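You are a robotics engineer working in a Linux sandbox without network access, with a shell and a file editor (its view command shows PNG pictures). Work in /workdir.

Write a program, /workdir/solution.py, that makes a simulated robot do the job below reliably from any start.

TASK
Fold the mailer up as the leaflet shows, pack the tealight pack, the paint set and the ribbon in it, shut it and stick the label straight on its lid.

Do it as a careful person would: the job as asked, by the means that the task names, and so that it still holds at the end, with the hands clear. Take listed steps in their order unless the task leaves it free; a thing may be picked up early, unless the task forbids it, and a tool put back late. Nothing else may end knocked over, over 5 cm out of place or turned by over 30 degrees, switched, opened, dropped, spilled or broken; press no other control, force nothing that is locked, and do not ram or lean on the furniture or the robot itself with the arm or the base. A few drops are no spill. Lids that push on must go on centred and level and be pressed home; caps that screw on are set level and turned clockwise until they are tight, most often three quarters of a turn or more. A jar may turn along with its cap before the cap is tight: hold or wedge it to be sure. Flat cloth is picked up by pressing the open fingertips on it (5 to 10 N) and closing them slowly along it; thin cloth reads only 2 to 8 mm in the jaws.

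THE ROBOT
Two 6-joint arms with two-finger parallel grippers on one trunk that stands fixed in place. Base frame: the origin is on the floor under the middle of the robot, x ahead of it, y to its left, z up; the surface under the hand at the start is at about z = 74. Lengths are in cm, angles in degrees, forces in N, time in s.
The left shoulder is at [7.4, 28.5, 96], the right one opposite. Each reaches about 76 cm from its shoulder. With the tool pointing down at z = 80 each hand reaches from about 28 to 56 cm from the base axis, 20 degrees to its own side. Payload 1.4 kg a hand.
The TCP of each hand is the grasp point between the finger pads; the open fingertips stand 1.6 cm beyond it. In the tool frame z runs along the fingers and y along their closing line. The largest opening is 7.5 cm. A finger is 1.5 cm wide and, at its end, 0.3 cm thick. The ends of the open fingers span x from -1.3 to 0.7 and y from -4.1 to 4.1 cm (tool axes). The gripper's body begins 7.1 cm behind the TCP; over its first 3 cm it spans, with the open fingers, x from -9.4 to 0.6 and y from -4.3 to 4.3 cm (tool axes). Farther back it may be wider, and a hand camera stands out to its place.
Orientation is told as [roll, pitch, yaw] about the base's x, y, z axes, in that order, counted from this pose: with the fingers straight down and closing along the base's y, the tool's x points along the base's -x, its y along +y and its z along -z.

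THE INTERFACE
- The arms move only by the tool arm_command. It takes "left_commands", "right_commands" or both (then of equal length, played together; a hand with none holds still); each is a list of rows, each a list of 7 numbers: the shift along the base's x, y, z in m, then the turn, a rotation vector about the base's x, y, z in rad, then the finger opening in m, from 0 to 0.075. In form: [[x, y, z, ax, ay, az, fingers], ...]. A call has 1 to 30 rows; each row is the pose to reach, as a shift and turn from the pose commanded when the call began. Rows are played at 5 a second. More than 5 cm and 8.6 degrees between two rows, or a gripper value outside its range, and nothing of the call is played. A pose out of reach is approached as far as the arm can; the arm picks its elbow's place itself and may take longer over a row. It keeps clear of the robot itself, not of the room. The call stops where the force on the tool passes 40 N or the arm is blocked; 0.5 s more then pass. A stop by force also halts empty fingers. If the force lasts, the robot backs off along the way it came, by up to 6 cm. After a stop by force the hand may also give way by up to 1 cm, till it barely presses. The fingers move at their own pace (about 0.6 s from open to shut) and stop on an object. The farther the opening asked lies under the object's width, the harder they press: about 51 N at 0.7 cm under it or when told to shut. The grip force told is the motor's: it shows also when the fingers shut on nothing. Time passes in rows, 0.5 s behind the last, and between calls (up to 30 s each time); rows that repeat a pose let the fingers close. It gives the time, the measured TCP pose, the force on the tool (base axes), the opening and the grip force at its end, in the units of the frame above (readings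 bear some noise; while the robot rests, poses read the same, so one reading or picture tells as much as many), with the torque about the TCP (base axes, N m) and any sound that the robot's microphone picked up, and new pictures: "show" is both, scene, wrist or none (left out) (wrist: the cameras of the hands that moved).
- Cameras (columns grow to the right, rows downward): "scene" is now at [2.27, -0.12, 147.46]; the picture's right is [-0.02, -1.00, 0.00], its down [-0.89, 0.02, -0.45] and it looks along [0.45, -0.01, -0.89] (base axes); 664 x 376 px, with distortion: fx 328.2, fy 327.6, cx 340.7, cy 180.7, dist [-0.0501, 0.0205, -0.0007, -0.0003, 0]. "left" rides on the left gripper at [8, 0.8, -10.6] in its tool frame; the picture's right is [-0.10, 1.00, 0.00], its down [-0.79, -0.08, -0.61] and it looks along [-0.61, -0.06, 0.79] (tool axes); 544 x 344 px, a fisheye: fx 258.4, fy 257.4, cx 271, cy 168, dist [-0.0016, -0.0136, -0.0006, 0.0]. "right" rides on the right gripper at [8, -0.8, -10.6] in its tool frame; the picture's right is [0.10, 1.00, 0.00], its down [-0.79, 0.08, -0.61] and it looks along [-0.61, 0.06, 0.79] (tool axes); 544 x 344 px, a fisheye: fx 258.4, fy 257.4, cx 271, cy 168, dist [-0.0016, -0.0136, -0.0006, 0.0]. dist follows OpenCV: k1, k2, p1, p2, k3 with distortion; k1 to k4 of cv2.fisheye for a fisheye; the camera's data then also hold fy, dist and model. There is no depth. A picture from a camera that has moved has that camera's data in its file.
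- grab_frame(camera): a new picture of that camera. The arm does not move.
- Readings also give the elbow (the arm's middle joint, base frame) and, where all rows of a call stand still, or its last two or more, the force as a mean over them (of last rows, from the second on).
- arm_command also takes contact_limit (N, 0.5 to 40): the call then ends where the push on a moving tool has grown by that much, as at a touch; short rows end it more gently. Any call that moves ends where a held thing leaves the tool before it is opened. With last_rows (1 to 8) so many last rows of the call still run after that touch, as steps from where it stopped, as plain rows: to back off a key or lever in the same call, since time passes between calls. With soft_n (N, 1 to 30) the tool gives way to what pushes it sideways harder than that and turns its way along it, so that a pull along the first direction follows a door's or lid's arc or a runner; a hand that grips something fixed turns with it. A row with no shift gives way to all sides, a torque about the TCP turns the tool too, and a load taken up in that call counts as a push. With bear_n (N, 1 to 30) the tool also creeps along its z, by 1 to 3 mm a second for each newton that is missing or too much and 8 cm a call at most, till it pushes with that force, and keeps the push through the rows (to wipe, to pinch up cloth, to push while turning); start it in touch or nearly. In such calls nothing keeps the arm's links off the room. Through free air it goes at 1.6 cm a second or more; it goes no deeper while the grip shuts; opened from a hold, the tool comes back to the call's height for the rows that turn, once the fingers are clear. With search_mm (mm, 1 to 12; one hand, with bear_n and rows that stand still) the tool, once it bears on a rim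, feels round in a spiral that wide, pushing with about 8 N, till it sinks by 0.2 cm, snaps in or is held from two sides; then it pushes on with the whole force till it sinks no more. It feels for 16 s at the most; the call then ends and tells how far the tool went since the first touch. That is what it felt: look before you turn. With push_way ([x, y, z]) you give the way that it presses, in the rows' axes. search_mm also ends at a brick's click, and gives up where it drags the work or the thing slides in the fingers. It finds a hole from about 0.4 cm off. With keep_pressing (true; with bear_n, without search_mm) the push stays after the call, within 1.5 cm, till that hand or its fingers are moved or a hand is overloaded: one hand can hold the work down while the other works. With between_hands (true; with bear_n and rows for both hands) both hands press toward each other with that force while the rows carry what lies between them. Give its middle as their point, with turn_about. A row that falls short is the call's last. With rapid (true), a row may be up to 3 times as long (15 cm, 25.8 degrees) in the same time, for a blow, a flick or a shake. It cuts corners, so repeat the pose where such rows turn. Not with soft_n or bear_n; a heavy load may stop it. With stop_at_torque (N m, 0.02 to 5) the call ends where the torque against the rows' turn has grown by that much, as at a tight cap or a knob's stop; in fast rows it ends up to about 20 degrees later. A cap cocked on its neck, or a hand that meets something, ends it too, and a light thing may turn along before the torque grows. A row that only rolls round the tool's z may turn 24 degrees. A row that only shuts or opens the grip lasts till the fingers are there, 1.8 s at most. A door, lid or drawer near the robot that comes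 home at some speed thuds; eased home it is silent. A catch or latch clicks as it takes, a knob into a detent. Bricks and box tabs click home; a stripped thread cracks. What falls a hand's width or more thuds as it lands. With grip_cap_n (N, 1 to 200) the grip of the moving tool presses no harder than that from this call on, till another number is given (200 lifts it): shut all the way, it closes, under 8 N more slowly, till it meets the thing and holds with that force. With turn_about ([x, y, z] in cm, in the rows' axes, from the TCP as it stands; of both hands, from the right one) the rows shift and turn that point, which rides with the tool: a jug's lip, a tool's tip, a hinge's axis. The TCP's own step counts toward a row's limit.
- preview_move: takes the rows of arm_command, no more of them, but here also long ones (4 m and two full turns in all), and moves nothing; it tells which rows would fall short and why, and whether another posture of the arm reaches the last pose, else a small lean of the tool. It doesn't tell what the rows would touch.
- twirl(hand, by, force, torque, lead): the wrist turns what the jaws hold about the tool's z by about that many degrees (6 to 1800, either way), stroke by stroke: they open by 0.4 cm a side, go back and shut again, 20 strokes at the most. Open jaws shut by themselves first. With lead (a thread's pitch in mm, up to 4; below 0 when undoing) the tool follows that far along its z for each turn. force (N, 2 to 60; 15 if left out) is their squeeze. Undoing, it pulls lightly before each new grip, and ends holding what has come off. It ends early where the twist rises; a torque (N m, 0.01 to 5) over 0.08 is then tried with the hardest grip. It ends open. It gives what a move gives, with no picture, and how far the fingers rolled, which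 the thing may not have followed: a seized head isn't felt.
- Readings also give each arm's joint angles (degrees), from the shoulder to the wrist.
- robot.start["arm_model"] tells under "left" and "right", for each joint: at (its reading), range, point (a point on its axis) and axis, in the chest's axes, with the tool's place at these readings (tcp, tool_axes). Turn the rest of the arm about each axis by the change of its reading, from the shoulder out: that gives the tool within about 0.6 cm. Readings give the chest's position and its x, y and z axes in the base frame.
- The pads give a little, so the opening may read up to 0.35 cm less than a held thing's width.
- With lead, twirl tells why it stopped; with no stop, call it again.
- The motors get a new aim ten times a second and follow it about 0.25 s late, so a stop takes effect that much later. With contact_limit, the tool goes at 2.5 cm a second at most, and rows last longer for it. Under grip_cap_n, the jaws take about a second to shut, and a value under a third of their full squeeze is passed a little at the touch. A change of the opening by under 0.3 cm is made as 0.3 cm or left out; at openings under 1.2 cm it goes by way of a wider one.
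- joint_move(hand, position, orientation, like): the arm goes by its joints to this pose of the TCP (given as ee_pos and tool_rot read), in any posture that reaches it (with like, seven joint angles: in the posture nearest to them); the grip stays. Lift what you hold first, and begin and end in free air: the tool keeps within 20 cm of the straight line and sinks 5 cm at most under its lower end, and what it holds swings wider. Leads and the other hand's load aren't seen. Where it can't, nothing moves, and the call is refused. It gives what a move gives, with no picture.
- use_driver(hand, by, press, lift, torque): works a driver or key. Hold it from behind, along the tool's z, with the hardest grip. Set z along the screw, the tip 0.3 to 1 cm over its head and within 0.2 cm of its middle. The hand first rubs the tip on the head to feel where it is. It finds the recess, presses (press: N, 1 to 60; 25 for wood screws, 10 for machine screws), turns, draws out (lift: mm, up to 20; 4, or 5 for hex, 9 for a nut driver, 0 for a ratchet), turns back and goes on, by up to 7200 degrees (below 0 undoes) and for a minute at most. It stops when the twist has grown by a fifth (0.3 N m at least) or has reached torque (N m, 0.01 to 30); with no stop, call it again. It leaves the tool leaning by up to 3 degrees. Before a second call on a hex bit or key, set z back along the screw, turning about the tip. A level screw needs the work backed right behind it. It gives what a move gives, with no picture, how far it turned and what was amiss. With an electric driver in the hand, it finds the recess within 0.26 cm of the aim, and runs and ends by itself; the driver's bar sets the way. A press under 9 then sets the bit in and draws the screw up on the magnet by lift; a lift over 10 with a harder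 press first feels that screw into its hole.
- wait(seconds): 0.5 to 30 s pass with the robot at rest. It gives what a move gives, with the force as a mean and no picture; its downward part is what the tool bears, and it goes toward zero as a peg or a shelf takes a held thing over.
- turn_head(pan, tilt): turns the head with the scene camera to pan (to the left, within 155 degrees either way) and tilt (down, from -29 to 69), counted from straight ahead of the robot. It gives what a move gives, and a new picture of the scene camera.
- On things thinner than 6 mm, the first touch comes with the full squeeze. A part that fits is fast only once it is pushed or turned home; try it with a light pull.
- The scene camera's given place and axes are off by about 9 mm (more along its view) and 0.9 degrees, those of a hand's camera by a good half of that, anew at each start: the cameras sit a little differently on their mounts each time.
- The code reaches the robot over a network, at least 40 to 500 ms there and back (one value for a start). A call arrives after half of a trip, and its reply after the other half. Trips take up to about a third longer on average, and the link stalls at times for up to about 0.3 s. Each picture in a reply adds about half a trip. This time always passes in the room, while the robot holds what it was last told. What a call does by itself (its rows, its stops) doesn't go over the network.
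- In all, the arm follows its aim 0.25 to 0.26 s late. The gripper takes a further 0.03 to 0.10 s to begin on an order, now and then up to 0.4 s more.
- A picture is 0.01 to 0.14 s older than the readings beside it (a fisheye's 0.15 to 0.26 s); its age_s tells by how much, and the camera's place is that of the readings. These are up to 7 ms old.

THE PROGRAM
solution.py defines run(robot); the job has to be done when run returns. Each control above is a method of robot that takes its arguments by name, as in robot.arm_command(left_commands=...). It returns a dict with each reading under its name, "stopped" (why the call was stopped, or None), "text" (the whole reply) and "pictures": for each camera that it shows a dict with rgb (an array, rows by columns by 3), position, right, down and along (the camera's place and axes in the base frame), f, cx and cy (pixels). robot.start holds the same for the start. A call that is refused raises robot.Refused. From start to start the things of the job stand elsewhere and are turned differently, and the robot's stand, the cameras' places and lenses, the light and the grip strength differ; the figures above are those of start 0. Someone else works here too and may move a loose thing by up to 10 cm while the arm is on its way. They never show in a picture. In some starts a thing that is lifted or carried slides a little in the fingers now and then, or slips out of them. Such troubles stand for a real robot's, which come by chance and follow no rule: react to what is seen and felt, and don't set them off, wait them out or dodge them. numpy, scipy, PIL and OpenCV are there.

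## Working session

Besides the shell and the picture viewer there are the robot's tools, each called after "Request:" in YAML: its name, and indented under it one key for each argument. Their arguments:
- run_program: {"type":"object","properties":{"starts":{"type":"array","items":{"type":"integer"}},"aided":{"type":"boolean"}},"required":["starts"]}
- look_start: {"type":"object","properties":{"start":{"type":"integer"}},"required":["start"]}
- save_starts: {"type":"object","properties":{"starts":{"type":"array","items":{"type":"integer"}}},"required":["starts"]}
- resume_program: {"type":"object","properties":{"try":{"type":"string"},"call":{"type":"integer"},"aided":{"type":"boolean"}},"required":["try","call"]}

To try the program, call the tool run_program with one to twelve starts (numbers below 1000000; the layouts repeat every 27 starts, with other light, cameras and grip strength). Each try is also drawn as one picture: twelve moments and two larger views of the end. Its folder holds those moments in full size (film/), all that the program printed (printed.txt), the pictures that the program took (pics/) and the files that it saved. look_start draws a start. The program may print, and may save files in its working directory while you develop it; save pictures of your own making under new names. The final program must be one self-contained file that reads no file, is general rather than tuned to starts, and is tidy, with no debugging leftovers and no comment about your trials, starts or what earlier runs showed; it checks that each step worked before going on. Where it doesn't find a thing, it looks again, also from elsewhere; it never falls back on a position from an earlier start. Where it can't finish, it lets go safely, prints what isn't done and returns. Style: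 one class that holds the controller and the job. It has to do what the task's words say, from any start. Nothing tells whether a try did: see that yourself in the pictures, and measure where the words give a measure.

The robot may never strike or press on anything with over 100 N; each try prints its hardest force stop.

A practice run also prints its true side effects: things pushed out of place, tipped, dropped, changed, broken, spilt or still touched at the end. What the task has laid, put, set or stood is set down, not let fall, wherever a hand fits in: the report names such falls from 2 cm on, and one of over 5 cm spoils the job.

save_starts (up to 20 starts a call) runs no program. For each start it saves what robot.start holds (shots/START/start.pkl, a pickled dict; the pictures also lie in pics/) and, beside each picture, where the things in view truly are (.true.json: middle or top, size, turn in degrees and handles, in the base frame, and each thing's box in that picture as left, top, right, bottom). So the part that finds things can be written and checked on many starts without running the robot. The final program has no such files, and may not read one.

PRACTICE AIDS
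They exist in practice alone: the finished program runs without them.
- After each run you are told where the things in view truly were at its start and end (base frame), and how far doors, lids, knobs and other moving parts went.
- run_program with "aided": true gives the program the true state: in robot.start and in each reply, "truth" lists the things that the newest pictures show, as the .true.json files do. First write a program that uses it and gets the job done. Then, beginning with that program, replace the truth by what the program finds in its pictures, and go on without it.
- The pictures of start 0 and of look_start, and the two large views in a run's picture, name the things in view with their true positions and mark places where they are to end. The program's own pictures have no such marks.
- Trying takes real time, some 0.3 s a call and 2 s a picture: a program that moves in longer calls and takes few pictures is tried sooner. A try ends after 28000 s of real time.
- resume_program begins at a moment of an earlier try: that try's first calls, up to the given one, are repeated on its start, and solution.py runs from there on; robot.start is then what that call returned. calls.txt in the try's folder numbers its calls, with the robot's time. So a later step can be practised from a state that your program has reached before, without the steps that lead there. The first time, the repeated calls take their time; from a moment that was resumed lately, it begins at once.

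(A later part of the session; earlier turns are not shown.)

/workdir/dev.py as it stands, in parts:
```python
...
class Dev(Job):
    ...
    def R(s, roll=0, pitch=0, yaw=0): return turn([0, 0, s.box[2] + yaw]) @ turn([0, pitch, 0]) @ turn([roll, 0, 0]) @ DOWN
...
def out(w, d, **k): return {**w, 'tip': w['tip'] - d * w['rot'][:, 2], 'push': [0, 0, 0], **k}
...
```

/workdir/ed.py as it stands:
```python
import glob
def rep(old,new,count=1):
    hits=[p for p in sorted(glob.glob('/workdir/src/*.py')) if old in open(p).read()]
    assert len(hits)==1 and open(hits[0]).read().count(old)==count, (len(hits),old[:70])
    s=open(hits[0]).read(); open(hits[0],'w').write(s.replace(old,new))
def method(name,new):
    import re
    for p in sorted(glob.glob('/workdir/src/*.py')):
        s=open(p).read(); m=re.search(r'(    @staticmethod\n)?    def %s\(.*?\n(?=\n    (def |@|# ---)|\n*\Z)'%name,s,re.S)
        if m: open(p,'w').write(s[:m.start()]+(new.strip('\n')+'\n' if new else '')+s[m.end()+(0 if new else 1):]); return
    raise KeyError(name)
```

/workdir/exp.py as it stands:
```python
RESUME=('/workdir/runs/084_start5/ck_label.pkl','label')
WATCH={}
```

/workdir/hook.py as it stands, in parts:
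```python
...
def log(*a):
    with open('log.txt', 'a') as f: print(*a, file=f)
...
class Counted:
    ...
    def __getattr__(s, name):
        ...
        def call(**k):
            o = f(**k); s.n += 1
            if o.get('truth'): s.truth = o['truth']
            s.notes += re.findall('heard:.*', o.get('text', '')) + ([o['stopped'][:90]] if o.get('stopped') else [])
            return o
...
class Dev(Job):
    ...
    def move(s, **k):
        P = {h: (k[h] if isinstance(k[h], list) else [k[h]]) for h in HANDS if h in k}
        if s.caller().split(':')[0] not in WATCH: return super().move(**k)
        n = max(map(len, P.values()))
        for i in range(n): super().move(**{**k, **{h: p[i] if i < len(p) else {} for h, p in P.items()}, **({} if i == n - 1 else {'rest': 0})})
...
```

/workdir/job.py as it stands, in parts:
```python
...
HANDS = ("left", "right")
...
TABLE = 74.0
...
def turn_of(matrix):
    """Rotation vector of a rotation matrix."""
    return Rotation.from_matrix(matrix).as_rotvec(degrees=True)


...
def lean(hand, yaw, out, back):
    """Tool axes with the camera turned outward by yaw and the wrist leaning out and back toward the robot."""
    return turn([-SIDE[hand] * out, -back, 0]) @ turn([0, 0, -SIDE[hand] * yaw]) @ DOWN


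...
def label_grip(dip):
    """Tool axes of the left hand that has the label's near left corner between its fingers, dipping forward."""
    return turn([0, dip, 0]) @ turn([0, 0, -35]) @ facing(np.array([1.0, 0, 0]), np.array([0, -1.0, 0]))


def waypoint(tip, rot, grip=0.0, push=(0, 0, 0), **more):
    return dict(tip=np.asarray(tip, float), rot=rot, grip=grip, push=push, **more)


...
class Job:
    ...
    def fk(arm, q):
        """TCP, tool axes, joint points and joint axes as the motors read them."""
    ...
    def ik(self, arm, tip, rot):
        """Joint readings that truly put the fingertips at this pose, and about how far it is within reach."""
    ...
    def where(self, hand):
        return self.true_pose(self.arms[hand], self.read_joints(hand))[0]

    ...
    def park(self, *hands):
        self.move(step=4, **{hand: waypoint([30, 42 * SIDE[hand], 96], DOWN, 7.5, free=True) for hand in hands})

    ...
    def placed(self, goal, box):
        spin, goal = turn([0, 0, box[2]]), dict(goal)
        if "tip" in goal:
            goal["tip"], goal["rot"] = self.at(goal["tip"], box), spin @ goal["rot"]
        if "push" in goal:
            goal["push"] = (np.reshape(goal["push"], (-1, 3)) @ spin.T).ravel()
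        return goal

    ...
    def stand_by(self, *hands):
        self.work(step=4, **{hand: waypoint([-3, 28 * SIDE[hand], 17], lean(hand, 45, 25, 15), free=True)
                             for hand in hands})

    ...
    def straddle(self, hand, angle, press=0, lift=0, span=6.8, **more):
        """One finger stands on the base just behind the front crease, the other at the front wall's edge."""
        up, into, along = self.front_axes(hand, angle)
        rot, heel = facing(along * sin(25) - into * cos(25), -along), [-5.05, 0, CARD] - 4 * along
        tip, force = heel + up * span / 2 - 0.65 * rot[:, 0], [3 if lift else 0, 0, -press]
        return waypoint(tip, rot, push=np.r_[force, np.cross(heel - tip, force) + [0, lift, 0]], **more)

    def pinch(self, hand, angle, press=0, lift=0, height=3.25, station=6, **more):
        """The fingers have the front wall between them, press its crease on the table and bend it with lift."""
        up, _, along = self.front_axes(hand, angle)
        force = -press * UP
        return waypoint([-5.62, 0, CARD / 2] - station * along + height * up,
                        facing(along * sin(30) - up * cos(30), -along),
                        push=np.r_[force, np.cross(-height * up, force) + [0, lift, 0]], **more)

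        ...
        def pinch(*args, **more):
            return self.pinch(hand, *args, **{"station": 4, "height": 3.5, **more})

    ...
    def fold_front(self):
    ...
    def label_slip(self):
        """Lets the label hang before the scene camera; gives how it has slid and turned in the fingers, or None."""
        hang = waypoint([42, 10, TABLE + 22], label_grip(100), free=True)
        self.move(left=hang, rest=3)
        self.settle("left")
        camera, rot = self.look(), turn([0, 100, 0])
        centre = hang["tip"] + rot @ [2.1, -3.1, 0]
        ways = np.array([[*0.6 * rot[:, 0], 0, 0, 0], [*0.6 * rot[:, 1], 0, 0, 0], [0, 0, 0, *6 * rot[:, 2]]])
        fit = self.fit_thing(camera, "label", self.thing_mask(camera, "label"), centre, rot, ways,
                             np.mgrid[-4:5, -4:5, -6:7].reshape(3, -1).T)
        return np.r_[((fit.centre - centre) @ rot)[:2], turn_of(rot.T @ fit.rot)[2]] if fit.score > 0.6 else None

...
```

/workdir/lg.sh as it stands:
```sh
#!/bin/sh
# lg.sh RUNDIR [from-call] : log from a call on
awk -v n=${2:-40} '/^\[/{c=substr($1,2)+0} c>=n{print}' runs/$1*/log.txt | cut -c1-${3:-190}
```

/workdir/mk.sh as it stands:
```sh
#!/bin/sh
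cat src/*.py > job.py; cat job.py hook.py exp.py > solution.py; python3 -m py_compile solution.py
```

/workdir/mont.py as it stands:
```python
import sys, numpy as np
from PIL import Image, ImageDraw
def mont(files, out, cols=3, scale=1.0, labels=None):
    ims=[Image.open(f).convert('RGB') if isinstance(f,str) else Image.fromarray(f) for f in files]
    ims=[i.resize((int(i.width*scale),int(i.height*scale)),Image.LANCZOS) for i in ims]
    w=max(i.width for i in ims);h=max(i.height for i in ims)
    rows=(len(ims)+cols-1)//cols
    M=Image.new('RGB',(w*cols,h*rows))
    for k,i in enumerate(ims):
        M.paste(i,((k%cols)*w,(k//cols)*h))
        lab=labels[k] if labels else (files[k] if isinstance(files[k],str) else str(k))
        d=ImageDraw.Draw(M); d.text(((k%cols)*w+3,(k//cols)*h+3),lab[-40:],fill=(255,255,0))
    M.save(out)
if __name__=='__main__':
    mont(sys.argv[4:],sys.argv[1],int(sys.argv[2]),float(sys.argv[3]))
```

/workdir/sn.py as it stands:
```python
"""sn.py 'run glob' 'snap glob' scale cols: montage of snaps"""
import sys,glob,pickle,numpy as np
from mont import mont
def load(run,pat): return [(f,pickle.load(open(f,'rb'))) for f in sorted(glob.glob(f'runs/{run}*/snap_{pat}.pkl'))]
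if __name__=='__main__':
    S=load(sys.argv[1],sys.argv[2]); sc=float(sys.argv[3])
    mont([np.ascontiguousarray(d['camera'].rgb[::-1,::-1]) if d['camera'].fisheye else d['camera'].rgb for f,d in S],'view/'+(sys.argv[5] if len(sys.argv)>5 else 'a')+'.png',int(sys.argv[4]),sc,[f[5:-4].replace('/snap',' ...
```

Request:
resume_program:
  try: "084_start5"
  call: 342
  aided: true

```text
start 5: the program ran to its end; ended at 869 s after 48 calls; force stops 0; side effects: none; picture: runs/086_start5/film.png
truly, at the start (base frame, cm): mailer middle [42.6, -3.6, 74.1], turned -86.0 degrees; tealight pack middle [42.2, -40.5, 75.9], turned -73.0 degrees; mailer inside top [43.0, -3.6, 74.3], turned -86.0 degrees; paint set middle [50.9, -38.3, 75.9], turned -80.0 degrees; ribbon middle [59.6, -36.1, 75.8], turned -76.0 degrees; label middle [54.5, 31.0, 81.5], turned -90.0 degrees; mailer left front ear middle [33.0, 7.7, 74.1], turned to -0.0 degrees (shut 90.0, open 0.0); mailer front wall middle [33.8, -4.3, 74.1], turned to -0.0 degrees (shut 90.0, open 0.0); mailer left outer wall middle [41.6, 9.4, 74.1], turned to -0.0 degrees (shut 90.0, open 0.0); mailer left wall top middle [41.3, 12.8, 74.1], turned to 0.0 degrees (shut 90.0, open 0.0); mailer left inner wall middle [41.0, 16.3, 74.1], turned to 0.0 degrees (shut 90.0, open 0.0); mailer left back ear middle [50.3, 9.0, 74.1], turned to 0.0 degrees (shut 90.0, open 0.0); mailer right front ear middle [34.9, -16.2, 74.1], turned to -0.0 degrees (shut 90.0, open 0.0); mailer back wall middle [51.4, -2.9, 74.1], turned to -0.0 degrees (shut 90.0, open 0.0); mailer right outer wall middle [43.6, -16.6, 74.1], turned to -0.0 degrees (shut 90.0, open 0.0); mailer right wall top middle [43.8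, -20.0, 74.1], turned to 0.0 degrees (shut 90.0, open 0.0)
truly, at the end (base frame, cm): label middle [38.9, -4.2, 80.4], turned -86.0 degrees; mailer left wall top middle [39.2, 5.6, 80.4], turned to 91.1 degrees (shut 90.0, open 0.0); mailer right wall top middle [39.6, -13.5, 80.5], turned to 82.2 degrees (shut 90.0, open 0.0); project board middle [50.9, -38.3, 74.4], turned -76.0 degrees; mailer left outer wall middle [39.1, 5.9, 77.3], turned to 89.6 degrees (shut 90.0, open 0.0); mailer right outer wall middle [39.6, -13.8, 77.3], turned to 89.6 degrees (shut 90.0, open 0.0); mailer left inner wall middle [39.2, 5.2, 77.3], turned to 88.2 degrees (shut 90.0, open 0.0); mailer right inner wall middle [39.6, -13.1, 77.4], turned to 97.1 degrees (shut 90.0, open 0.0); label feeder middle [59.5, 31.0, 77.7], turned -90.0 degrees; mailer lid middle [39.4, -3.9, 80.2], turned to 91.2 degrees (shut 90.0, open 0.0); mailer front wall middle [33.7, -4.1, 77.3], turned to 89.2 degrees (shut 90.0, open 0.0); mailer back wall middle [45.0, -3.8, 77.3], turned to 91.2 degrees (shut 90.0, open 0.0)
truly, parts that move: mailer left front ear turns from 90 (shut) to 0 (open) degrees: -0 at the start, -0 to -0 on the way, -0 at the end; mailer front wall turns from 90 (shut) to 0 (open) degrees: -0 at the start, -0 to 89.3 on the way, 89.2 at the end; mailer left outer wall turns from 90 (shut) to 0 (open) degrees: -0 at the start, -0 to 89.6 on the way, 89.6 at the end; mailer left wall top turns from 90 (shut) to 0 (open) degrees: 0 at the start, 0 to 91.2 on the way, 91.1 at the end; mailer left inner wall turns from 90 (shut) to 0 (open) degrees: 0 at the start, 0 to 88.2 on the way, 88.2 at the end; mailer left back ear turns from 90 (shut) to 0 (open) degrees: 0 at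 the start, 0 to 0 on the way, 0 at the end; mailer right front ear turns from 90 (shut) to 0 (open) degrees: -0 at the start, -0 to -0 on the way, -0 at the end; mailer back wall turns from 90 (shut) to 0 (open) degrees: -0 at the start, -0 to 91.2 on the way, 91.2 at the end
```

```bash
cd /workdir; ./lg.sh 086 358 170; python3 sn.py 086 '*label*' 0.75 3
```

```text
[358] go:1304   |  L[14.5,37.5,8.7]F[0,0,-2]g0.0/59
[359] go:1304   |  L[14.5,37.4,8.9]F[0,2,-2]g0.0/60
[360] go:1304   |  L[14.4,37.3,9.1]F[0,2,-1]g0.0/60
[361] go:1304   |  L[10.8,31.6,19.7]F[2,1,0]g0.0/60
[362] label_slip:1386   |  L[3.2,13.7,21.5]F[0,0,-1]g0.0/60
    slip [ 1.08  0.28 -2.4 ] [(array([-0.55, -2.75, -2.39]), -89.0, 100)]
    fit 2 moved [ 0.01 -0.01  0.12] err  {} 236 1
[368] stick_label:1361   |  L[-3.4,9.3,16.3]F[1,0,-1]g0.0/60
    fit 2 moved [-0.01 -0.06 -0.29] err  {} 226 0
[370] stick_label:1362   |  L[-1.1,3.0,11.2]F[0,1,1]g0.0/60 R[0.2,-11.0,13.6]F[0,0,0]g0.0/41
[374] stick_label:1365   |  L[-3.1,2.7,7.6]F[0,1,2]g0.0/60
[375] stick_label:1367   |  R[2.1,-3.2,8.3]F[-1,0,0]g0.0/41
[380] stick_label:1369   |  R[0.9,0.0,6.5]F[0,-1,12]g0.0/40
[381] stick_label:1371   |  L[-2.6,2.5,8.6]F[0,0,0]g1.6/0
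[382] stick_label:1372   |  L[-7.7,6.5,16.2]F[0,0,0]g1.6/0
[386] stick_label:1375   |  R[-2.4,3.0,7.1]F[0,-1,-1]g0.0/41
[387] stick_label:1376   |  R[-0.1,-11.2,13.5]F[0,0,0]g0.0/41
[388] stick_label:1377   |  L[-3.3,28.0,17.0]F[-1,0,-1]g0.0/42 R[-3.0,-28.1,17.2]F[1,-1,0]g0.0/40
    fit 2 moved [-0.    0.07  0.26] err  {'lid': 84} 244 1
== end call 390 t=868 cpu=3 [38.86 -3.73  1.94] ri=97 rt=82 rfe=90 li=88 ro=90 lt=91 lfe=90 lo=90 lbe=90 lw=92 B=91 L=91 F=89 rbe=90 rw=91 T=88
```

```bash
cd /workdir; python3 - <<'E'
from ed import *
rep('centre = hang["tip"] + rot @ [2.1, -3.1, 0]','centre = self.where("left") + rot @ [2.1, -3.1, 0]')
rep('''        hang = waypoint([42, 10, TABLE + 22], label_grip(100), free=True)
        self.move(left=hang, rest=3)''','''        self.move(left=waypoint([42, 10, TABLE + 22], label_grip(100), free=True), rest=3)''')
E
echo > exp.py; ./mk.sh
cat > sm.sh <<'E'
#!/bin/sh
# sm.sh RUN... : state at the last step and the failure
for r in "$@"; do for d in runs/$r*; do echo "## $d $(grep -c . $d/log.txt)"; grep '^==' $d/log.txt | tail -1 | cut -c1-210; grep -h 'FAILED\|stopped\|Stopped' $d/log.txt | cut -c1-260; done; done
E
chmod +x sm.sh
```

```text
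(no output)
```

Request:
run_program:
  starts: [0,2,9,14]
  aided: true

```text
start 0: the program ran to its end; ended at 161 s after 70 calls; force stops 0; side effects: none; picture: runs/087_start0/film.png
truly, at the start (base frame, cm): mailer middle [35.5, 4.3, 74.1], turned -86.0 degrees; tealight pack middle [34.2, -44.4, 75.9], turned -28.0 degrees; mailer inside top [35.9, 4.3, 74.3], turned -86.0 degrees; paint set middle [38.8, -36.7, 75.9], turned -35.0 degrees; ribbon middle [43.3, -28.9, 75.8], turned -31.0 degrees; label middle [44.5, 41.0, 81.5], turned -90.0 degrees; mailer front wall middle [26.8, 3.7, 74.1], turned to 0.0 degrees (shut 90.0, open 0.0); mailer left front ear middle [26.1, 15.7, 74.1], turned to -0.0 degrees (shut 90.0, open 0.0); mailer right front ear middle [27.7, -8.3, 74.1], turned to -0.0 degrees (shut 90.0, open 0.0); mailer right inner wall middle [36.8, -15.6, 74.1], turned to 0.0 degrees (shut 90.0, open 0.0); mailer right wall top middle [36.6, -12.2, 74.1], turned to 0.0 degrees (shut 90.0, open 0.0); mailer left outer wall middle [34.6, 17.2, 74.1], turned to -0.0 degrees (shut 90.0, open 0.0); mailer right outer wall middle [36.4, -8.7, 74.1], turned to -0.0 degrees (shut 90.0, open 0.0); mailer back wall middle [44.3, 4.9, 74.1], turned to -0.0 degrees (shut 90.0, open 0.0); mailer left wall top middle [34.4, 20.7, 74.1], turned to 0.0 degrees (shut 90.0, open 0.0); project board middle [38.8, -36.7, 74.4], turned -31.0 degrees
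truly, at the end (base frame, cm): mailer middle [38.4, 3.6, 74.2], turned -88.0 degrees; mailer inside top [38.8, 3.6, 74.3], turned -88.0 degrees; paint set middle [38.8, -36.7, 75.9], turned -35.0 degrees; ribbon middle [43.3, -28.9, 75.8], turned -31.0 degrees; label middle [44.5, 41.0, 81.5], turned -90.0 degrees; mailer front wall middle [29.8, 3.3, 75.1], turned to 18.2 degrees (shut 90.0, open 0.0); mailer right front ear middle [30.3, -8.7, 75.1], turned to 0.0 degrees (shut 90.0, open 0.0); mailer right outer wall middle [38.9, -9.4, 74.2], turned to 0.1 degrees (shut 90.0, open 0.0); mailer right wall top middle [39.0, -12.9, 74.2], turned to 0.0 degrees (shut 90.0, open 0.0); mailer left front ear middle [29.5, 15.3, 75.1], turned to 0.0 degrees (shut 90.0, open 0.0); mailer right inner wall middle [39.1, -16.3, 74.2], turned to 0.0 degrees (shut 90.0, open 0.0); mailer left inner wall middle [37.8, 23.5, 74.2], turned to -0.0 degrees (shut 90.0, open 0.0); mailer left wall top middle [37.9, 20.1, 74.2], turned to -0.0 degrees (shut 90.0, open 0.0); mailer back wall middle [47.2, 3.9, 74.2], turned to -0.0 degrees (shut 90.0, open 0.0); mailer right back ear middle [47.5, -8.1, 74.2], turned to 0.0 degrees (shut 90.0, open 0.0); mailer left outer wall middle [38.0, 16.6, 74.2], turned to 0.1 degrees (shut 90.0, open 0.0)
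truly, parts that move: mailer front wall turns from 90 (shut) to 0 (open) degrees: 0 at the start, 0 to 41 on the way, 18.2 at the end; mailer left front ear turns from 90 (shut) to 0 (open) degrees: -0 at the start, -0 to -0 on the way, 0 at the end; mailer right front ear turns from 90 (shut) to 0 (open) degrees: -0 at the start, -0 to -0 on the way, 0 at the end; mailer right inner wall turns from 90 (shut) to 0 (open) degrees: 0 at the start, 0 to 0 on the way, 0 at the end; mailer right wall top turns from 90 (shut) to 0 (open) degrees: 0 at the start, 0 to 0 on the way, 0 at the end; mailer left outer wall turns from 90 (shut) to 0 (open) degrees: -0 at the start, -0 to 0.1 on the way, 0.1 at the end; mailer right outer wall turns from 90 (shut) to 0 (open) degrees: -0 at the start, -0 to 0.1 on the way, 0.1 at the end; mailer back wall turns from 90 (shut) to 0 (open) degrees: -0 at the start, -0 to -0 on the way, -0 at the end

start 2: the program ran to its end; ended at 146 s after 86 calls; force stops 0; side effects: none; picture: runs/087_start2/film.png
truly, at the start (base frame, cm): mailer middle [42.1, -15.1, 74.1], turned -64.0 degrees; tealight pack middle [37.3, -41.8, 75.9], turned -108.0 degrees; mailer inside top [42.4, -14.9, 74.3], turned -64.0 degrees; paint set middle [45.7, -45.0, 75.9], turned -115.0 degrees; ribbon middle [54.1, -48.1, 75.8], turned -111.0 degrees; label middle [49.5, 26.0, 81.5], turned -90.0 degrees; mailer left inner wall middle [33.3, 2.8, 74.1], turned to 0.0 degrees (shut 90.0, open 0.0); mailer left wall top middle [34.8, -0.3, 74.1], turned to 0.0 degrees (shut 90.0, open 0.0); mailer left front ear middle [29.0, -8.1, 74.1], turned to -0.0 degrees (shut 90.0, open 0.0); mailer left outer wall middle [36.4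, -3.4, 74.1], turned to -0.0 degrees (shut 90.0, open 0.0); mailer left back ear middle [44.6, -0.5, 74.1], turned to 0.0 degrees (shut 90.0, open 0.0); mailer front wall middle [34.2, -19.0, 74.1], turned to 0.0 degrees (shut 90.0, open 0.0); mailer back wall middle [50.0, -11.2, 74.1], turned to -0.0 degrees (shut 90.0, open 0.0); mailer left lid wing middle [52.9, 2.5, 74.1], turned to 0.0 degrees (shut 90.0, open 0.0); project board middle [45.7, -45.0, 74.4], turned -111.0 degrees; mailer lid middle [57.7, -7.5, 74.1], turned to -0.0 degrees (shut 90.0, open 0.0)
truly, at the end (base frame, cm): mailer middle [41.2, -5.1, 74.2], turned -66.0 degrees; tealight pack middle [37.3, -41.8, 75.9], turned -108.0 degrees; mailer inside top [41.6, -5.0, 74.3], turned -66.0 degrees; paint set middle [45.7, -45.0, 75.9], turned -115.0 degrees; ribbon middle [54.1, -48.1, 75.8], turned -111.0 degrees; label middle [49.5, 26.0, 81.5], turned -90.0 degrees; mailer right inner wall middle [49.2, -23.4, 74.2], turned to -0.0 degrees (shut 90.0, open 0.0); mailer right wall top middle [47.8, -20.2, 74.2], turned to 0.0 degrees (shut 90.0, open 0.0); project board middle [45.7, -45.0, 74.4], turned -111.0 degrees; mailer right outer wall middle [46.4, -17.1, 74.2], turned to 0.0 degrees (shut 90.0, open 0.0); mailer right front ear middle [38.1, -19.6, 74.2], turned to 0.0 degrees (shut 90.0, open 0.0); mailer right back ear middle [54.0, -12.7, 74.2], turned to 0.1 degrees (shut 90.0, open 0.0); mailer front wall middle [33.2, -8.6, 74.2], turned to 0.1 degrees (shut 90.0, open 0.0); mailer right lid wing middle [61.7, -8.3, 74.2], turned to 0.0 degrees (shut 90.0, open 0.0); mailer back wall middle [49.3, -1.6, 74.2], turned to -0.0 degrees (shut 90.0, open 0.0); label feeder middle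 [54.5, 26.0, 77.7], turned -90.0 degrees
truly, parts that move: mailer left inner wall turns from 90 (shut) to 0 (open) degrees: 0 at the start, 0 to 0 on the way, 0 at the end; mailer left wall top turns from 90 (shut) to 0 (open) degrees: 0 at the start, 0 to 0 on the way, -0 at the end; mailer left front ear turns from 90 (shut) to 0 (open) degrees: -0 at the start, -0 to -0 on the way, 0 at the end; mailer left outer wall turns from 90 (shut) to 0 (open) degrees: -0 at the start, -0 to -0 on the way, 0 at the end; mailer left back ear turns from 90 (shut) to 0 (open) degrees: 0 at the start, 0 to 0.1 on the way, 0.1 at the end; mailer front wall turns from 90 (shut) to 0 (open) degrees: 0 at the start, 0 to 0.1 on the way, 0.1 at the end; mailer back wall turns from 90 (shut) to 0 (open) degrees: -0 at the start, -0 to -0 on the way, -0 at the end; mailer left lid wing turns from 90 (shut) to 0 (open) degrees: 0 at the start, 0 to 0 on the way, 0 at the end

start 9: the program ran to its end; ended at 133 s after 83 calls; force stops 0; side effects: none; picture: runs/087_start9/film.png
truly, at the start (base frame, cm): mailer middle [40.0, 1.7, 74.1], turned -66.0 degrees; tealight pack middle [63.8, -29.8, 75.9], turned 107.0 degrees; mailer inside top [40.3, 1.8, 74.3], turned -66.0 degrees; paint set middle [55.1, -32.1, 75.9], turned 100.0 degrees; ribbon middle [46.4, -34.3, 75.8], turned 104.0 degrees; label middle [49.5, 41.0, 81.5], turned -90.0 degrees; mailer left front ear middle [27.2, 9.2, 74.1], turned to -0.0 degrees (shut 90.0, open 0.0); mailer left outer wall middle [34.7, 13.6, 74.1], turned to -0.0 degrees (shut 90.0, open 0.0); mailer left wall top middle [33.3, 16.8, 74.1], turned to 0.0 degrees (shut 90.0, open 0.0); mailer front wall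 middle [31.9, -1.9, 74.1], turned to 0.0 degrees (shut 90.0, open 0.0); mailer left inner wall middle [31.9, 19.9, 74.1], turned to 0.0 degrees (shut 90.0, open 0.0); mailer left back ear middle [43.1, 16.1, 74.1], turned to 0.0 degrees (shut 90.0, open 0.0); mailer back wall middle [48.0, 5.2, 74.1], turned to -0.0 degrees (shut 90.0, open 0.0); mailer right front ear middle [36.8, -12.8, 74.1], turned to -0.0 degrees (shut 90.0, open 0.0); mailer right outer wall middle [45.2, -10.2, 74.1], turned to -0.0 degrees (shut 90.0, open 0.0); mailer left lid wing middle [51.5, 18.8, 74.1], turned to 0.0 degrees (shut 90.0, open 0.0)
truly, at the end (base frame, cm): mailer middle [40.6, 0.5, 74.2], turned -64.0 degrees; tealight pack middle [63.8, -29.8, 75.9], turned 107.0 degrees; mailer inside top [40.9, 0.6, 74.3], turned -64.0 degrees; paint set middle [55.1, -32.1, 75.9], turned 100.0 degrees; ribbon middle [46.4, -34.3, 75.8], turned 104.0 degrees; label middle [49.5, 41.0, 81.5], turned -90.0 degrees; mailer left inner wall middle [31.8, 18.3, 74.2], turned to -0.0 degrees (shut 90.0, open 0.0); mailer left wall top middle [33.3, 15.3, 74.2], turned to -0.0 degrees (shut 90.0, open 0.0); mailer left outer wall middle [34.8, 12.1, 74.2], turned to 0.0 degrees (shut 90.0, open 0.0); mailer left front ear middle [27.5, 7.4, 74.2], turned to 0.0 degrees (shut 90.0, open 0.0); mailer left back ear middle [43.0, 15.1, 74.2], turned to 0.0 degrees (shut 90.0, open 0.0); mailer left lid wing middle [51.4, 18.1, 74.2], turned to 0.0 degrees (shut 90.0, open 0.0); project board middle [55.1, -32.1, 74.4], turned 104.0 degrees; mailer front wall middle [32.7, -3.4, 74.2], turned to 0.0 degrees (shut 90.0, open 0.0); mailer back wall middle [48.5, 4.4, 74.2], turned to -0.0 degrees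 (shut 90.0, open 0.0); label feeder middle [54.5, 41.0, 77.7], turned -90.0 degrees
truly, parts that move: mailer left front ear turns from 90 (shut) to 0 (open) degrees: -0 at the start, -0 to -0 on the way, 0 at the end; mailer left outer wall turns from 90 (shut) to 0 (open) degrees: -0 at the start, -0 to -0 on the way, 0 at the end; mailer left wall top turns from 90 (shut) to 0 (open) degrees: 0 at the start, 0 to 0 on the way, -0 at the end; mailer front wall turns from 90 (shut) to 0 (open) degrees: 0 at the start, 0 to 0 on the way, 0 at the end; mailer left inner wall turns from 90 (shut) to 0 (open) degrees: 0 at the start, 0 to 0 on the way, -0 at the end; mailer left back ear turns from 90 (shut) to 0 (open) degrees: 0 at the start, 0 to 0 on the way, 0 at the end; mailer back wall turns from 90 (shut) to 0 (open) degrees: -0 at the start, -0 to -0 on the way, -0 at the end; mailer right front ear turns from 90 (shut) to 0 (open) degrees: -0 at the start, -0 to -0 on the way, 0 at the end

start 14: the program ran to its end; ended at 135 s after 90 calls; force stops 0; side effects: parcel is still touched; picture: runs/087_start14/film.png
truly, at the start (base frame, cm): mailer middle [32.1, 11.3, 74.1], turned -100.0 degrees; tealight pack middle [30.1, -22.8, 75.9], turned -103.0 degrees; mailer inside top [32.5, 11.2, 74.3], turned -100.0 degrees; paint set middle [38.7, -25.3, 75.9], turned -110.0 degrees; ribbon middle [47.4, -27.7, 75.8], turned -106.0 degrees; label middle [39.5, 46.0, 81.5], turned -90.0 degrees; mailer front wall middle [23.5, 12.7, 74.1], turned to 0.0 degrees (shut 90.0, open 0.0); mailer back wall middle [40.8, 9.8, 74.1], turned to -0.0 degrees (shut 90.0, open 0.0); mailer right outer wall middle [30.0, -1.5, 74.1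], turned to -0.0 degrees (shut 90.0, open 0.0); mailer left outer wall middle [34.3, 24.1, 74.1], turned to -0.0 degrees (shut 90.0, open 0.0); mailer right front ear middle [21.6, 0.9, 74.1], turned to -0.0 degrees (shut 90.0, open 0.0); mailer left front ear middle [25.6, 24.6, 74.1], turned to -0.0 degrees (shut 90.0, open 0.0); mailer right back ear middle [38.7, -2.0, 74.1], turned to 0.0 degrees (shut 90.0, open 0.0); mailer left back ear middle [42.7, 21.7, 74.1], turned to 0.0 degrees (shut 90.0, open 0.0); mailer right wall top middle [29.4, -5.0, 74.1], turned to 0.0 degrees (shut 90.0, open 0.0); mailer left wall top middle [34.9, 27.5, 74.1], turned to 0.0 degrees (shut 90.0, open 0.0)
truly, at the end (base frame, cm): mailer middle [37.0, 7.9, 74.1], turned -95.0 degrees; tealight pack middle [30.1, -22.8, 75.9], turned -103.0 degrees; mailer inside top [37.4, 7.8, 74.3], turned -95.0 degrees; label middle [39.5, 46.0, 81.5], turned -90.0 degrees; mailer front wall middle [28.2, 8.7, 74.2], turned to 0.0 degrees (shut 90.0, open 0.0); mailer right front ear middle [27.3, -3.3, 74.2], turned to 0.0 degrees (shut 90.0, open 0.0); mailer right outer wall middle [35.8, -5.1, 74.2], turned to 0.0 degrees (shut 90.0, open 0.0); mailer right wall top middle [35.5, -8.6, 74.2], turned to 0.0 degrees (shut 90.0, open 0.0); mailer left front ear middle [29.4, 20.6, 74.2], turned to 0.0 degrees (shut 90.0, open 0.0); mailer right inner wall middle [35.2, -12.0, 74.2], turned to 0.0 degrees (shut 90.0, open 0.0); mailer back wall middle [45.8, 7.1, 74.2], turned to 0.0 degrees (shut 90.0, open 0.0); mailer right back ear middle [44.5, -4.9, 74.2], turned to 0.0 degrees (shut 90.0, open 0.0); label feeder middle [44.5, 46.0, 77.7], turned -90.0 degrees; mailer left outer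 wall middle [38.2, 20.8, 74.2], turned to 0.0 degrees (shut 90.0, open 0.0); mailer left inner wall middle [38.8, 27.7, 74.2], turned to -0.0 degrees (shut 90.0, open 0.0); mailer left wall top middle [38.5, 24.3, 74.2], turned to -0.0 degrees (shut 90.0, open 0.0)
truly, parts that move: mailer front wall turns from 90 (shut) to 0 (open) degrees: 0 at the start, 0 to 0 on the way, 0 at the end; mailer back wall turns from 90 (shut) to 0 (open) degrees: -0 at the start, -0 to -0 on the way, 0 at the end; mailer right outer wall turns from 90 (shut) to 0 (open) degrees: -0 at the start, -0 to -0 on the way, 0 at the end; mailer left outer wall turns from 90 (shut) to 0 (open) degrees: -0 at the start, -0 to -0 on the way, 0 at the end; mailer right front ear turns from 90 (shut) to 0 (open) degrees: -0 at the start, -0 to -0 on the way, 0 at the end; mailer left front ear turns from 90 (shut) to 0 (open) degrees: -0 at the start, -0 to -0 on the way, 0 at the end; mailer right back ear turns from 90 (shut) to 0 (open) degrees: 0 at the start, 0 to 0 on the way, 0 at the end; mailer left back ear turns from 90 (shut) to 0 (open) degrees: 0 at the start, 0 to 0 on the way, 0 at the end
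```

```bash
cd /workdir; ./sm.sh 087 088 089 090
```

```text
## runs/087_start0 49
== front call 54 t=118 cpu=12 [38.09  3.94  2.78] 
FAILED ['run:1480', 'fold_front:909', '<genexpr>:909', 'bend_front:871', 'work:359', 'move:1450', 'move:264', 'play:1444', 'play:302'] RuntimeError('a move was cut short: out of reach')
## runs/087_start14 64
== front call 82 t=124 cpu=11 [36.66  7.53 -5.81] 
FAILED ['run:1480', 'fold_front:909', '<genexpr>:909', 'lift_front_edge:856', 'work:359', 'move:1450', 'move:264', 'play:1444', 'play:302'] RuntimeError('a move was cut short: out of reach')
## runs/087_start2 62
== slide call 38 t=73 cpu=8 [ 41.35 -14.81  26.23] 
FAILED ['run:1480', 'slide_blank:818'] RuntimeError("the blank didn't slide to its place")
## runs/087_start9 57
== slide call 38 t=68 cpu=11 [39.27  1.51 23.67] 
FAILED ['run:1480', 'slide_blank:818'] RuntimeError("the blank didn't slide to its place")
## runs/088* 
## runs/089* 
## runs/090* grep: runs/088*/log.txt: No such file or directory
grep: runs/088*/log.txt: No such file or directory
grep: runs/088*/log.txt: No such file or directory
grep: runs/089*/log.txt: No such file or directory
grep: runs/089*/log.txt: No such file or directory
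grep: runs/089*/log.txt: No such file or directory
grep: runs/090*/log.txt: No such file or directory
grep: runs/090*/log.txt: No such file or directory
grep: runs/090*/log.txt: No such file or directory
```

```bash
cd /workdir; sed -i 's#runs/$1\*/log.txt#runs/$1/log.txt#' lg.sh; cat > lg.sh <<'E'
#!/bin/sh
# lg.sh RUN [from-call] [to-call] [width]: log between calls; RUN is a prefix, or 087:14 for a start
d=$(ls -d runs/$(echo $1 | sed 's/:\(.*\)/_start\1/')  runs/$1* 2>/dev/null | head -1)
awk -v n=${2:-40} -v m=${3:-9999} '/^\[/{c=substr($1,2)+0} c>=n && c<=m {print}' $d/log.txt | cut -c1-${4:-170}
E
./lg.sh 087:9 38 62; echo; ./lg.sh 087:0 38;  echo; ./lg.sh 087:14 80; tail -4 runs/087_start0/calls.txt | cut -c1-400
```

```text
[39] choose_place:676   | d[0.0,0.0,0] L[7.8,40.8,22.1]F[2,0,1]g7.5/0 R[-25.9,-35.9,21.9]F[0,-1,0]g7.5/0
[41] slide_blank:804   | d[0.0,0.0,-0] L[0.8,-0.4,8.5]F[0,-1,0]g7.5/0
[43] slide_blank:805   | d[0.0,-0.0,0] L[0.5,0.3,0.5]F[-3,2,9]g7.5/0
[44] slide_blank:808   | d[-0.1,-0.2,24] L[-0.2,1.4,0.5]F[-3,4,10]g7.5/0
    fit 2 moved [-0.04 -0.17 23.63] err [ 0.09  0.02 -0.03] {} 217 2
[46] slide_blank:808   | d[0.1,-0.3,0] L[0.8,1.6,0.6]F[-2,4,10]g7.5/0
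    fit 2 moved [ 0.21 -0.33  0.01] err [ 0.1  -0.01 -0.03] {} 213 15
[48] slide_blank:808   | d[0.0,0.0,0] L[0.8,2.0,0.6]F[-1,3,9]g7.5/0
[50] slide_blank:808   | d[-0.0,0.0,0] L[0.8,2.1,0.6]F[0,1,9]g7.5/0
    fit 2 moved [-0.02  0.02  0.07] err [ 0.01 -0.    0.  ] {} 224 17
[52] slide_blank:814   | d[-0.0,0.0,-0] L[1.0,-0.5,8.6]F[0,1,0]g7.5/0
[53] slide_blank:815   | d[-0.0,0.0,-0] L[-3.0,28.0,17.2]F[1,-1,0]g0.0/42
[55] slide_blank:804   | d[-0.0,-0.0,0] L[1.2,-0.5,8.7]F[0,1,0]g7.5/0
[57] slide_blank:805   | d[-0.0,-0.0,0] L[0.7,0.3,0.4]F[-2,2,12]g7.5/0
[58] slide_blank:808   | d[0.2,-0.6,24] L[0.3,1.2,0.5]F[-3,3,11]g7.5/0
    fit 2 moved [ 0.22 -0.52 23.62] err [ 0.05  0.07 -0.05] {} 213 4
[60] slide_blank:808   | d[-0.0,-0.1,0] L[1.0,2.1,0.5]F[-2,3,9]g7.5/0
[62] slide_blank:808   | d[-0.1,-0.0,0] L[1.1,2.2,0.5]F[0,1,8]g7.5/0

[39] choose_place:676   | d[0.0,0.0,0] L[-2.2,37.7,21.9]F[1,0,0]g7.5/0 R[-9.0,-45.8,21.8]F[-1,1,1]g7.5/0
[41] slide_blank:804   | d[0.0,0.0,0] L[0.9,-0.7,8.7]F[0,0,0]g7.5/0
[43] slide_blank:805   | d[-0.0,-0.0,0] L[0.2,0.1,0.5]F[-2,2,10]g7.5/0
[44] slide_blank:808   | d[-2.3,-0.2,4] L[-1.6,0.3,0.7]F[-6,3,11]g7.4/0
    fit 2 moved [-2.27 -0.13  4.36] err [0.02 0.04 0.23] {} 241 14
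[46] slide_blank:808   | d[1.3,-0.4,-1] L[2.4,0.2,0.8]F[-5,2,10]g7.4/0
    fit 2 moved [ 1.26 -0.34 -0.51] err [-0.02  0.1   0.29] {} 233 20
[48] slide_blank:808   | d[0.9,-0.2,-1] L[2.4,0.7,0.8]F[-5,1,9]g7.5/0
    fit 2 moved [ 0.9  -0.11 -0.83] err [-0.02  0.09  0.03] {} 240 14
[50] slide_blank:808   | d[0.2,-0.1,-1] L[1.8,1.1,0.8]F[-4,0,7]g7.5/0
[52] slide_blank:814   | d[-0.0,-0.1,-0] L[1.1,-0.3,8.4]F[1,0,0]g7.5/0
[53] slide_blank:815   | d[-0.0,-0.1,-0] L[-3.1,28.0,17.0]F[1,1,0]g0.0/39
== front call 54 t=118 cpu=12 [38.09  3.94  2.78] 
[55] fold_front:908   | d[0.0,-0.1,-0] L[-3.2,28.0,17.0]F[1,-1,0]g0.0/39
[56] lift_front_edge:853   | d[0.0,-0.1,-0] R[-9.0,-3.3,7.2]F[1,1,1]g7.5/0
    fit 2 moved [ 0.01  0.01 -0.09] err [-0.01  0.12  0.28] {'front': 0} 236 1
[58] lift_front_edge:854   | d[0.0,-0.1,-0] R[-9.1,-3.5,1.7]F[0,0,1]g7.5/0
[62] lift_front_edge:856   | d[0.0,-0.1,-0] R[-9.2,-3.9,0.1]F[0,-2,22]g7.5/0
[63] lift_front_edge:857   | d[-0.1,-0.1,-0] R[-9.1,-3.9,0.1]F[1,-2,23]g6.8/5
[65] lift_front_edge:858  F=41 | d[0.0,-0.1,-0] R[-7.5,-3.6,2.2]F[-2,0,20]g5.9/8
[66] lift_front_edge:860  F=18 | d[0.0,-0.1,-0] R[-8.1,-3.5,2.8]F[-2,-1,9]g7.4/0
[67] lift_front_edge:861   | d[0.0,-0.1,-0] R[-7.5,-3.2,7.6]F[1,1,0]g7.5/0
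    fit 2 moved [ 0.01 -0.03  0.05] err [0.   0.09 0.33] {'front': 18} 216 1
[69] bend_front:871   | d[-0.0,-0.1,-0] R[-11.0,-4.2,6.0]F[1,0,1]g4.9/0
FAILED ['run:1480', 'fold_front:909', '<genexpr>:909', 'bend_front:871', 'work:359', 'move:1450', 'move:264', 'play:1444', 'play:302'] RuntimeError('a move was cut short:

[80] slide_blank:814   | d[0.1,0.1,0] L[0.9,-0.5,8.6]F[-1,0,0]g7.5/0
[81] slide_blank:815   | d[0.1,0.1,0] L[-3.0,28.0,17.0]F[0,1,-1]g0.0/45
== front call 82 t=124 cpu=11 [36.66  7.53 -5.81] 
[83] fold_front:908   | d[0.1,0.1,0] L[-3.0,28.0,17.0]F[0,0,0]g0.0/45
[84] lift_front_edge:853   | d[0.1,0.1,0] R[-8.7,-3.5,7.4]F[0,0,2]g7.5/0
    fit 2 moved [-0.    0.02  0.  ] err [-0.1  -0.06 -0.07] {'front': 0} 238 0
[86] lift_front_edge:854   | d[0.1,0.1,0] R[-8.6,-3.5,1.8]F[0,-1,0]g7.5/0
[89] lift_front_edge:856   | d[0.1,0.1,0] R[-9.4,-3.5,0.2]F[3,1,15]g7.5/0
FAILED ['run:1480', 'fold_front:909', '<genexpr>:909', 'lift_front_edge:856', 'work:359', 'move:1450', 'move:264', 'play:1444', 'play:302'] RuntimeError('a move was cut s
67 155.1 s arm_command
68 155.6 s grab_frame
69 160.0 s arm_command
70 160.4 s grab_frame
```

```bash
cd /workdir; python3 - <<'E'
import re
s=open('hook.py').read()
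s=s.replace("""([o['stopped'][:90]] if o.get('stopped') else [])""","""([o['stopped'][:90]] if o.get('stopped') else []) + re.findall('.*short.*', o.get('text', '') if name != 'preview_move' else '')""")
open('hook.py','w').write(s)
E
cat > exp.py <<'E'
RESUME=('/workdir/runs/087_start0/ck_front.pkl','front'); UNTIL='front'
def pv(s,hand,g,box):
    arm=s.arms[hand]; g=s.placed(g,box); q,m=s.ik(arm,g['tip'],g['rot']); tcp,rot=s.fk(arm,q)[:2]; o,ax=arm.sent
    t=s.robot.preview_move(**{hand+'_commands':[[*((tcp-o)/100),*np.radians(turn_of(rot@ax.T)),g.get('grip',0)/100]]})['text']
    return m,t
def extra(s):
    s.stand_by(*HANDS)
    for hand,g,box in (('right',s.pinch('right',45,station=4,height=8,grip=5),[38,4,3]),('right',s.straddle('right',-3,span=7.2,grip=7.4),[36.7,7.5,-6]),('right',s.pinch('right',45,station=4,height=3.5,grip=5),[38,4,3]),('left',s.pinch('left',45,station=4,height=8,grip=5),[36,0,0]),('left',s.pinch('left',45,station=4,height=8,grip=5),[32,0,0])):
        log(hand,box,*pv(s,hand,g,np.array(box,float)))
    try: s.fold_front()
    except RuntimeError: log(s.reply['text'])
E
./mk.sh
```

```text
(no output)
```

Request:
resume_program:
  try: "087_start0"
  call: 54

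```text
start 0: the program ran to its end; ended at 198 s after 34 calls; force stops 0; side effects: none; picture: runs/088_start0/film.png
truly, at the start (base frame, cm): mailer middle [35.5, 4.3, 74.1], turned -86.0 degrees; tealight pack middle [34.2, -44.4, 75.9], turned -28.0 degrees; mailer inside top [35.9, 4.3, 74.3], turned -86.0 degrees; paint set middle [38.8, -36.7, 75.9], turned -35.0 degrees; ribbon middle [43.3, -28.9, 75.8], turned -31.0 degrees; label middle [44.5, 41.0, 81.5], turned -90.0 degrees; mailer front wall middle [26.8, 3.7, 74.1], turned to 0.0 degrees (shut 90.0, open 0.0); mailer left front ear middle [26.1, 15.7, 74.1], turned to -0.0 degrees (shut 90.0, open 0.0); mailer right front ear middle [27.7, -8.3, 74.1], turned to -0.0 degrees (shut 90.0, open 0.0); mailer right inner wall middle [36.8, -15.6, 74.1], turned to 0.0 degrees (shut 90.0, open 0.0); mailer right wall top middle [36.6, -12.2, 74.1], turned to 0.0 degrees (shut 90.0, open 0.0); mailer left outer wall middle [34.6, 17.2, 74.1], turned to -0.0 degrees (shut 90.0, open 0.0); mailer right outer wall middle [36.4, -8.7, 74.1], turned to -0.0 degrees (shut 90.0, open 0.0); mailer back wall middle [44.3, 4.9, 74.1], turned to -0.0 degrees (shut 90.0, open 0.0); mailer left wall top middle [34.4, 20.7, 74.1], turned to 0.0 degrees (shut 90.0, open 0.0); project board middle [38.8, -36.7, 74.4], turned -31.0 degrees
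truly, at the end (base frame, cm): mailer middle [38.4, 3.7, 74.2], turned -88.0 degrees; tealight pack middle [34.2, -44.4, 75.9], turned -28.0 degrees; mailer inside top [38.8, 3.7, 74.3], turned -88.0 degrees; paint set middle [38.8, -36.7, 75.9], turned -35.0 degrees; ribbon middle [43.3, -28.9, 75.8], turned -31.0 degrees; label middle [44.5, 41.0, 81.5], turned -90.0 degrees; mailer front wall middle [29.9, 3.4, 75.3], turned to 21.0 degrees (shut 90.0, open 0.0); mailer right front ear middle [30.3, -8.6, 75.2], turned to 0.0 degrees (shut 90.0, open 0.0); mailer right outer wall middle [38.8, -9.3, 74.2], turned to 0.3 degrees (shut 90.0, open 0.0); mailer right wall top middle [38.9, -12.8, 74.2], turned to -0.0 degrees (shut 90.0, open 0.0); mailer left front ear middle [29.6, 15.4, 75.2], turned to 0.0 degrees (shut 90.0, open 0.0); mailer right inner wall middle [39.0, -16.2, 74.2], turned to -0.0 degrees (shut 90.0, open 0.0); mailer left inner wall middle [37.8, 23.6, 74.2], turned to -0.0 degrees (shut 90.0, open 0.0); mailer left wall top middle [37.9, 20.2, 74.2], turned to 0.0 degrees (shut 90.0, open 0.0); mailer back wall middle [47.2, 4.0, 74.2], turned to -0.0 degrees (shut 90.0, open 0.0); mailer left outer wall middle [38.0, 16.7, 74.2], turned to 0.1 degrees (shut 90.0, open 0.0)
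truly, parts that move: mailer front wall turns from 90 (shut) to 0 (open) degrees: 0 at the start, 0 to 44.3 on the way, 21 at the end; mailer left front ear turns from 90 (shut) to 0 (open) degrees: -0 at the start, -0 to -0 on the way, 0 at the end; mailer right front ear turns from 90 (shut) to 0 (open) degrees: -0 at the start, -0 to -0 on the way, 0 at the end; mailer right inner wall turns from 90 (shut) to 0 (open) degrees: 0 at the start, 0 to 0 on the way, -0 at the end; mailer right wall top turns from 90 (shut) to 0 (open) degrees: 0 at the start, 0 to 0 on the way, -0 at the end; mailer left outer wall turns from 90 (shut) to 0 (open) degrees: -0 at the start, -0 to 0.1 on the way, 0.1 at the end; mailer right outer wall turns from 90 (shut) to 0 (open) degrees: -0 at the start, -0 to 0.3 on the way, 0.3 at the end; mailer back wall turns from 90 (shut) to 0 (open) degrees: -0 at the start, -0 to -0 on the way, -0 at the end
```

```bash
cd /workdir; grep -v '^\[\|^   ' runs/088*/log.txt | cut -c1-700; python3 -c "
import pickle; print(pickle.load(open('shots/5/start.pkl','rb'))['arm_model']['right']['range'])"
```

```text
== front call 54 t=118 cpu=1 [38.09  3.94  2.78] 
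right [38, 4, 3] 5.347064490364907 right hand would fall short: row 1 (row 1: the arm would meet the robot's body; short by 0.9 cm and 2.0 degrees; no clear posture reaches the last pose from here; it does with the tool turned by [-11.0, 0.0, -10.0] degrees about the base axes)
right [36.7, 7.5, -6] 15.125298405548758 every row is in reach
right [38, 4, 3] 6.247630809735334 every row is in reach
left [36, 0, 0] 3.427483630083927 left hand would fall short: row 1 (row 1: the arm would meet the robot's body; short by 3.7 cm and 8.0 degrees; no clear posture reaches the last pose from here; it does with the tool turned by [10.0, 25.0, -13.0] degrees about the base axes)
left [32, 0, 0] 3.363671951104962 left hand would fall short: row 1 (row 1: the arm would meet the robot's body; short by 7.5 cm and 14.0 degrees; no clear posture reaches the last pose from here)
time_s: 198.0
left_ee_pos: [33.39, 32.7, 92.58]
left_tool_rot: [-6.9, -28.9, -39.7]
left_wrist_force: [0.3, -0.3, 0.4]
left_torque: [-0.02, -0.02, -0.02]
left_grip_width: 0.0
left_grip_force: 39.0
left_joint angles: [-15.1, -3.5, 0.0, 120.9, 50.9, 62.6, -53.6]
left_elbow: [6.4, 30.1, 122.29]
right_ee_pos: [27.03, -1.75, 80.99]
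right_tool_rot: [-41.9, -24.1, 108.1]
right_wrist_force: [0.2, -0.3, 0.5]
right_torque: [0.02, 0.01, 0.02]
right_grip_width: 4.99
right_grip_force: 0.0
right_joint angles: [65.6, 15.0, 0.0, 150.1, -29.9, 106.7, -40.1]
right_elbow: [9.7, -21.89, 121.5]
right hand out of reach, approached as far as the arm can: row 15 (row 15: the arm would meet the robot's body; short by 1.2 cm and 6.0 degrees)
right joints allow a turn about the tool's z of: [40.0, 0.0]
chest position: [0.02, -0.01, 96.0]
chest axes: [[1.0, 0.0, 0.0], [0.0, 1.0, 0.0], [0.0, 0.0, 1.0]]
head pan, tilt: [0.1, 60.0]
[[-148.0, 173.0], [-88.0, 118.0], [0.0, 0.0], [2.0, 175.0], [-88.0, 88.0], [2.0, 178.0], [-118.0, 118.0]]
```

```bash
cd /workdir; cat > exp.py <<'E'
RESUME=('/workdir/runs/087_start0/ck_front.pkl','front'); UNTIL='front'
def extra(s):
    s.park('left'); s.move(right=waypoint([40,-8,84],lean('right',45,10,0),7.5,free=True)); rg=np.random.default_rng(1); out=[]; arm=s.arms['right']
    while len(out)<700:
        tip=rg.uniform([15,-22,62],[42,22,98]); rot=lean('right',rg.uniform(-20,130),rg.uniform(-15,70),rg.uniform(-30,60))
        q,m=s.ik(arm,tip,rot); tcp,R,P,_=s.fk(arm,q); d=min(np.hypot(*p[:2]) for p in (P[3],P[4],tcp+R@[8,0,-10.6],tcp+R@[-9,0,-9]))
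        if m<1 or not 12<d<24: continue
        o,ax=arm.sent; t=s.robot.preview_move(right_commands=[[*((tcp-o)/100),*np.radians(turn_of(R@ax.T)),.03]])['text']; out.append((q,tcp,R,P,t))
    pickle.dump(out,open('pv.pkl','wb'))
E
./mk.sh
```

```text
(no output)
```

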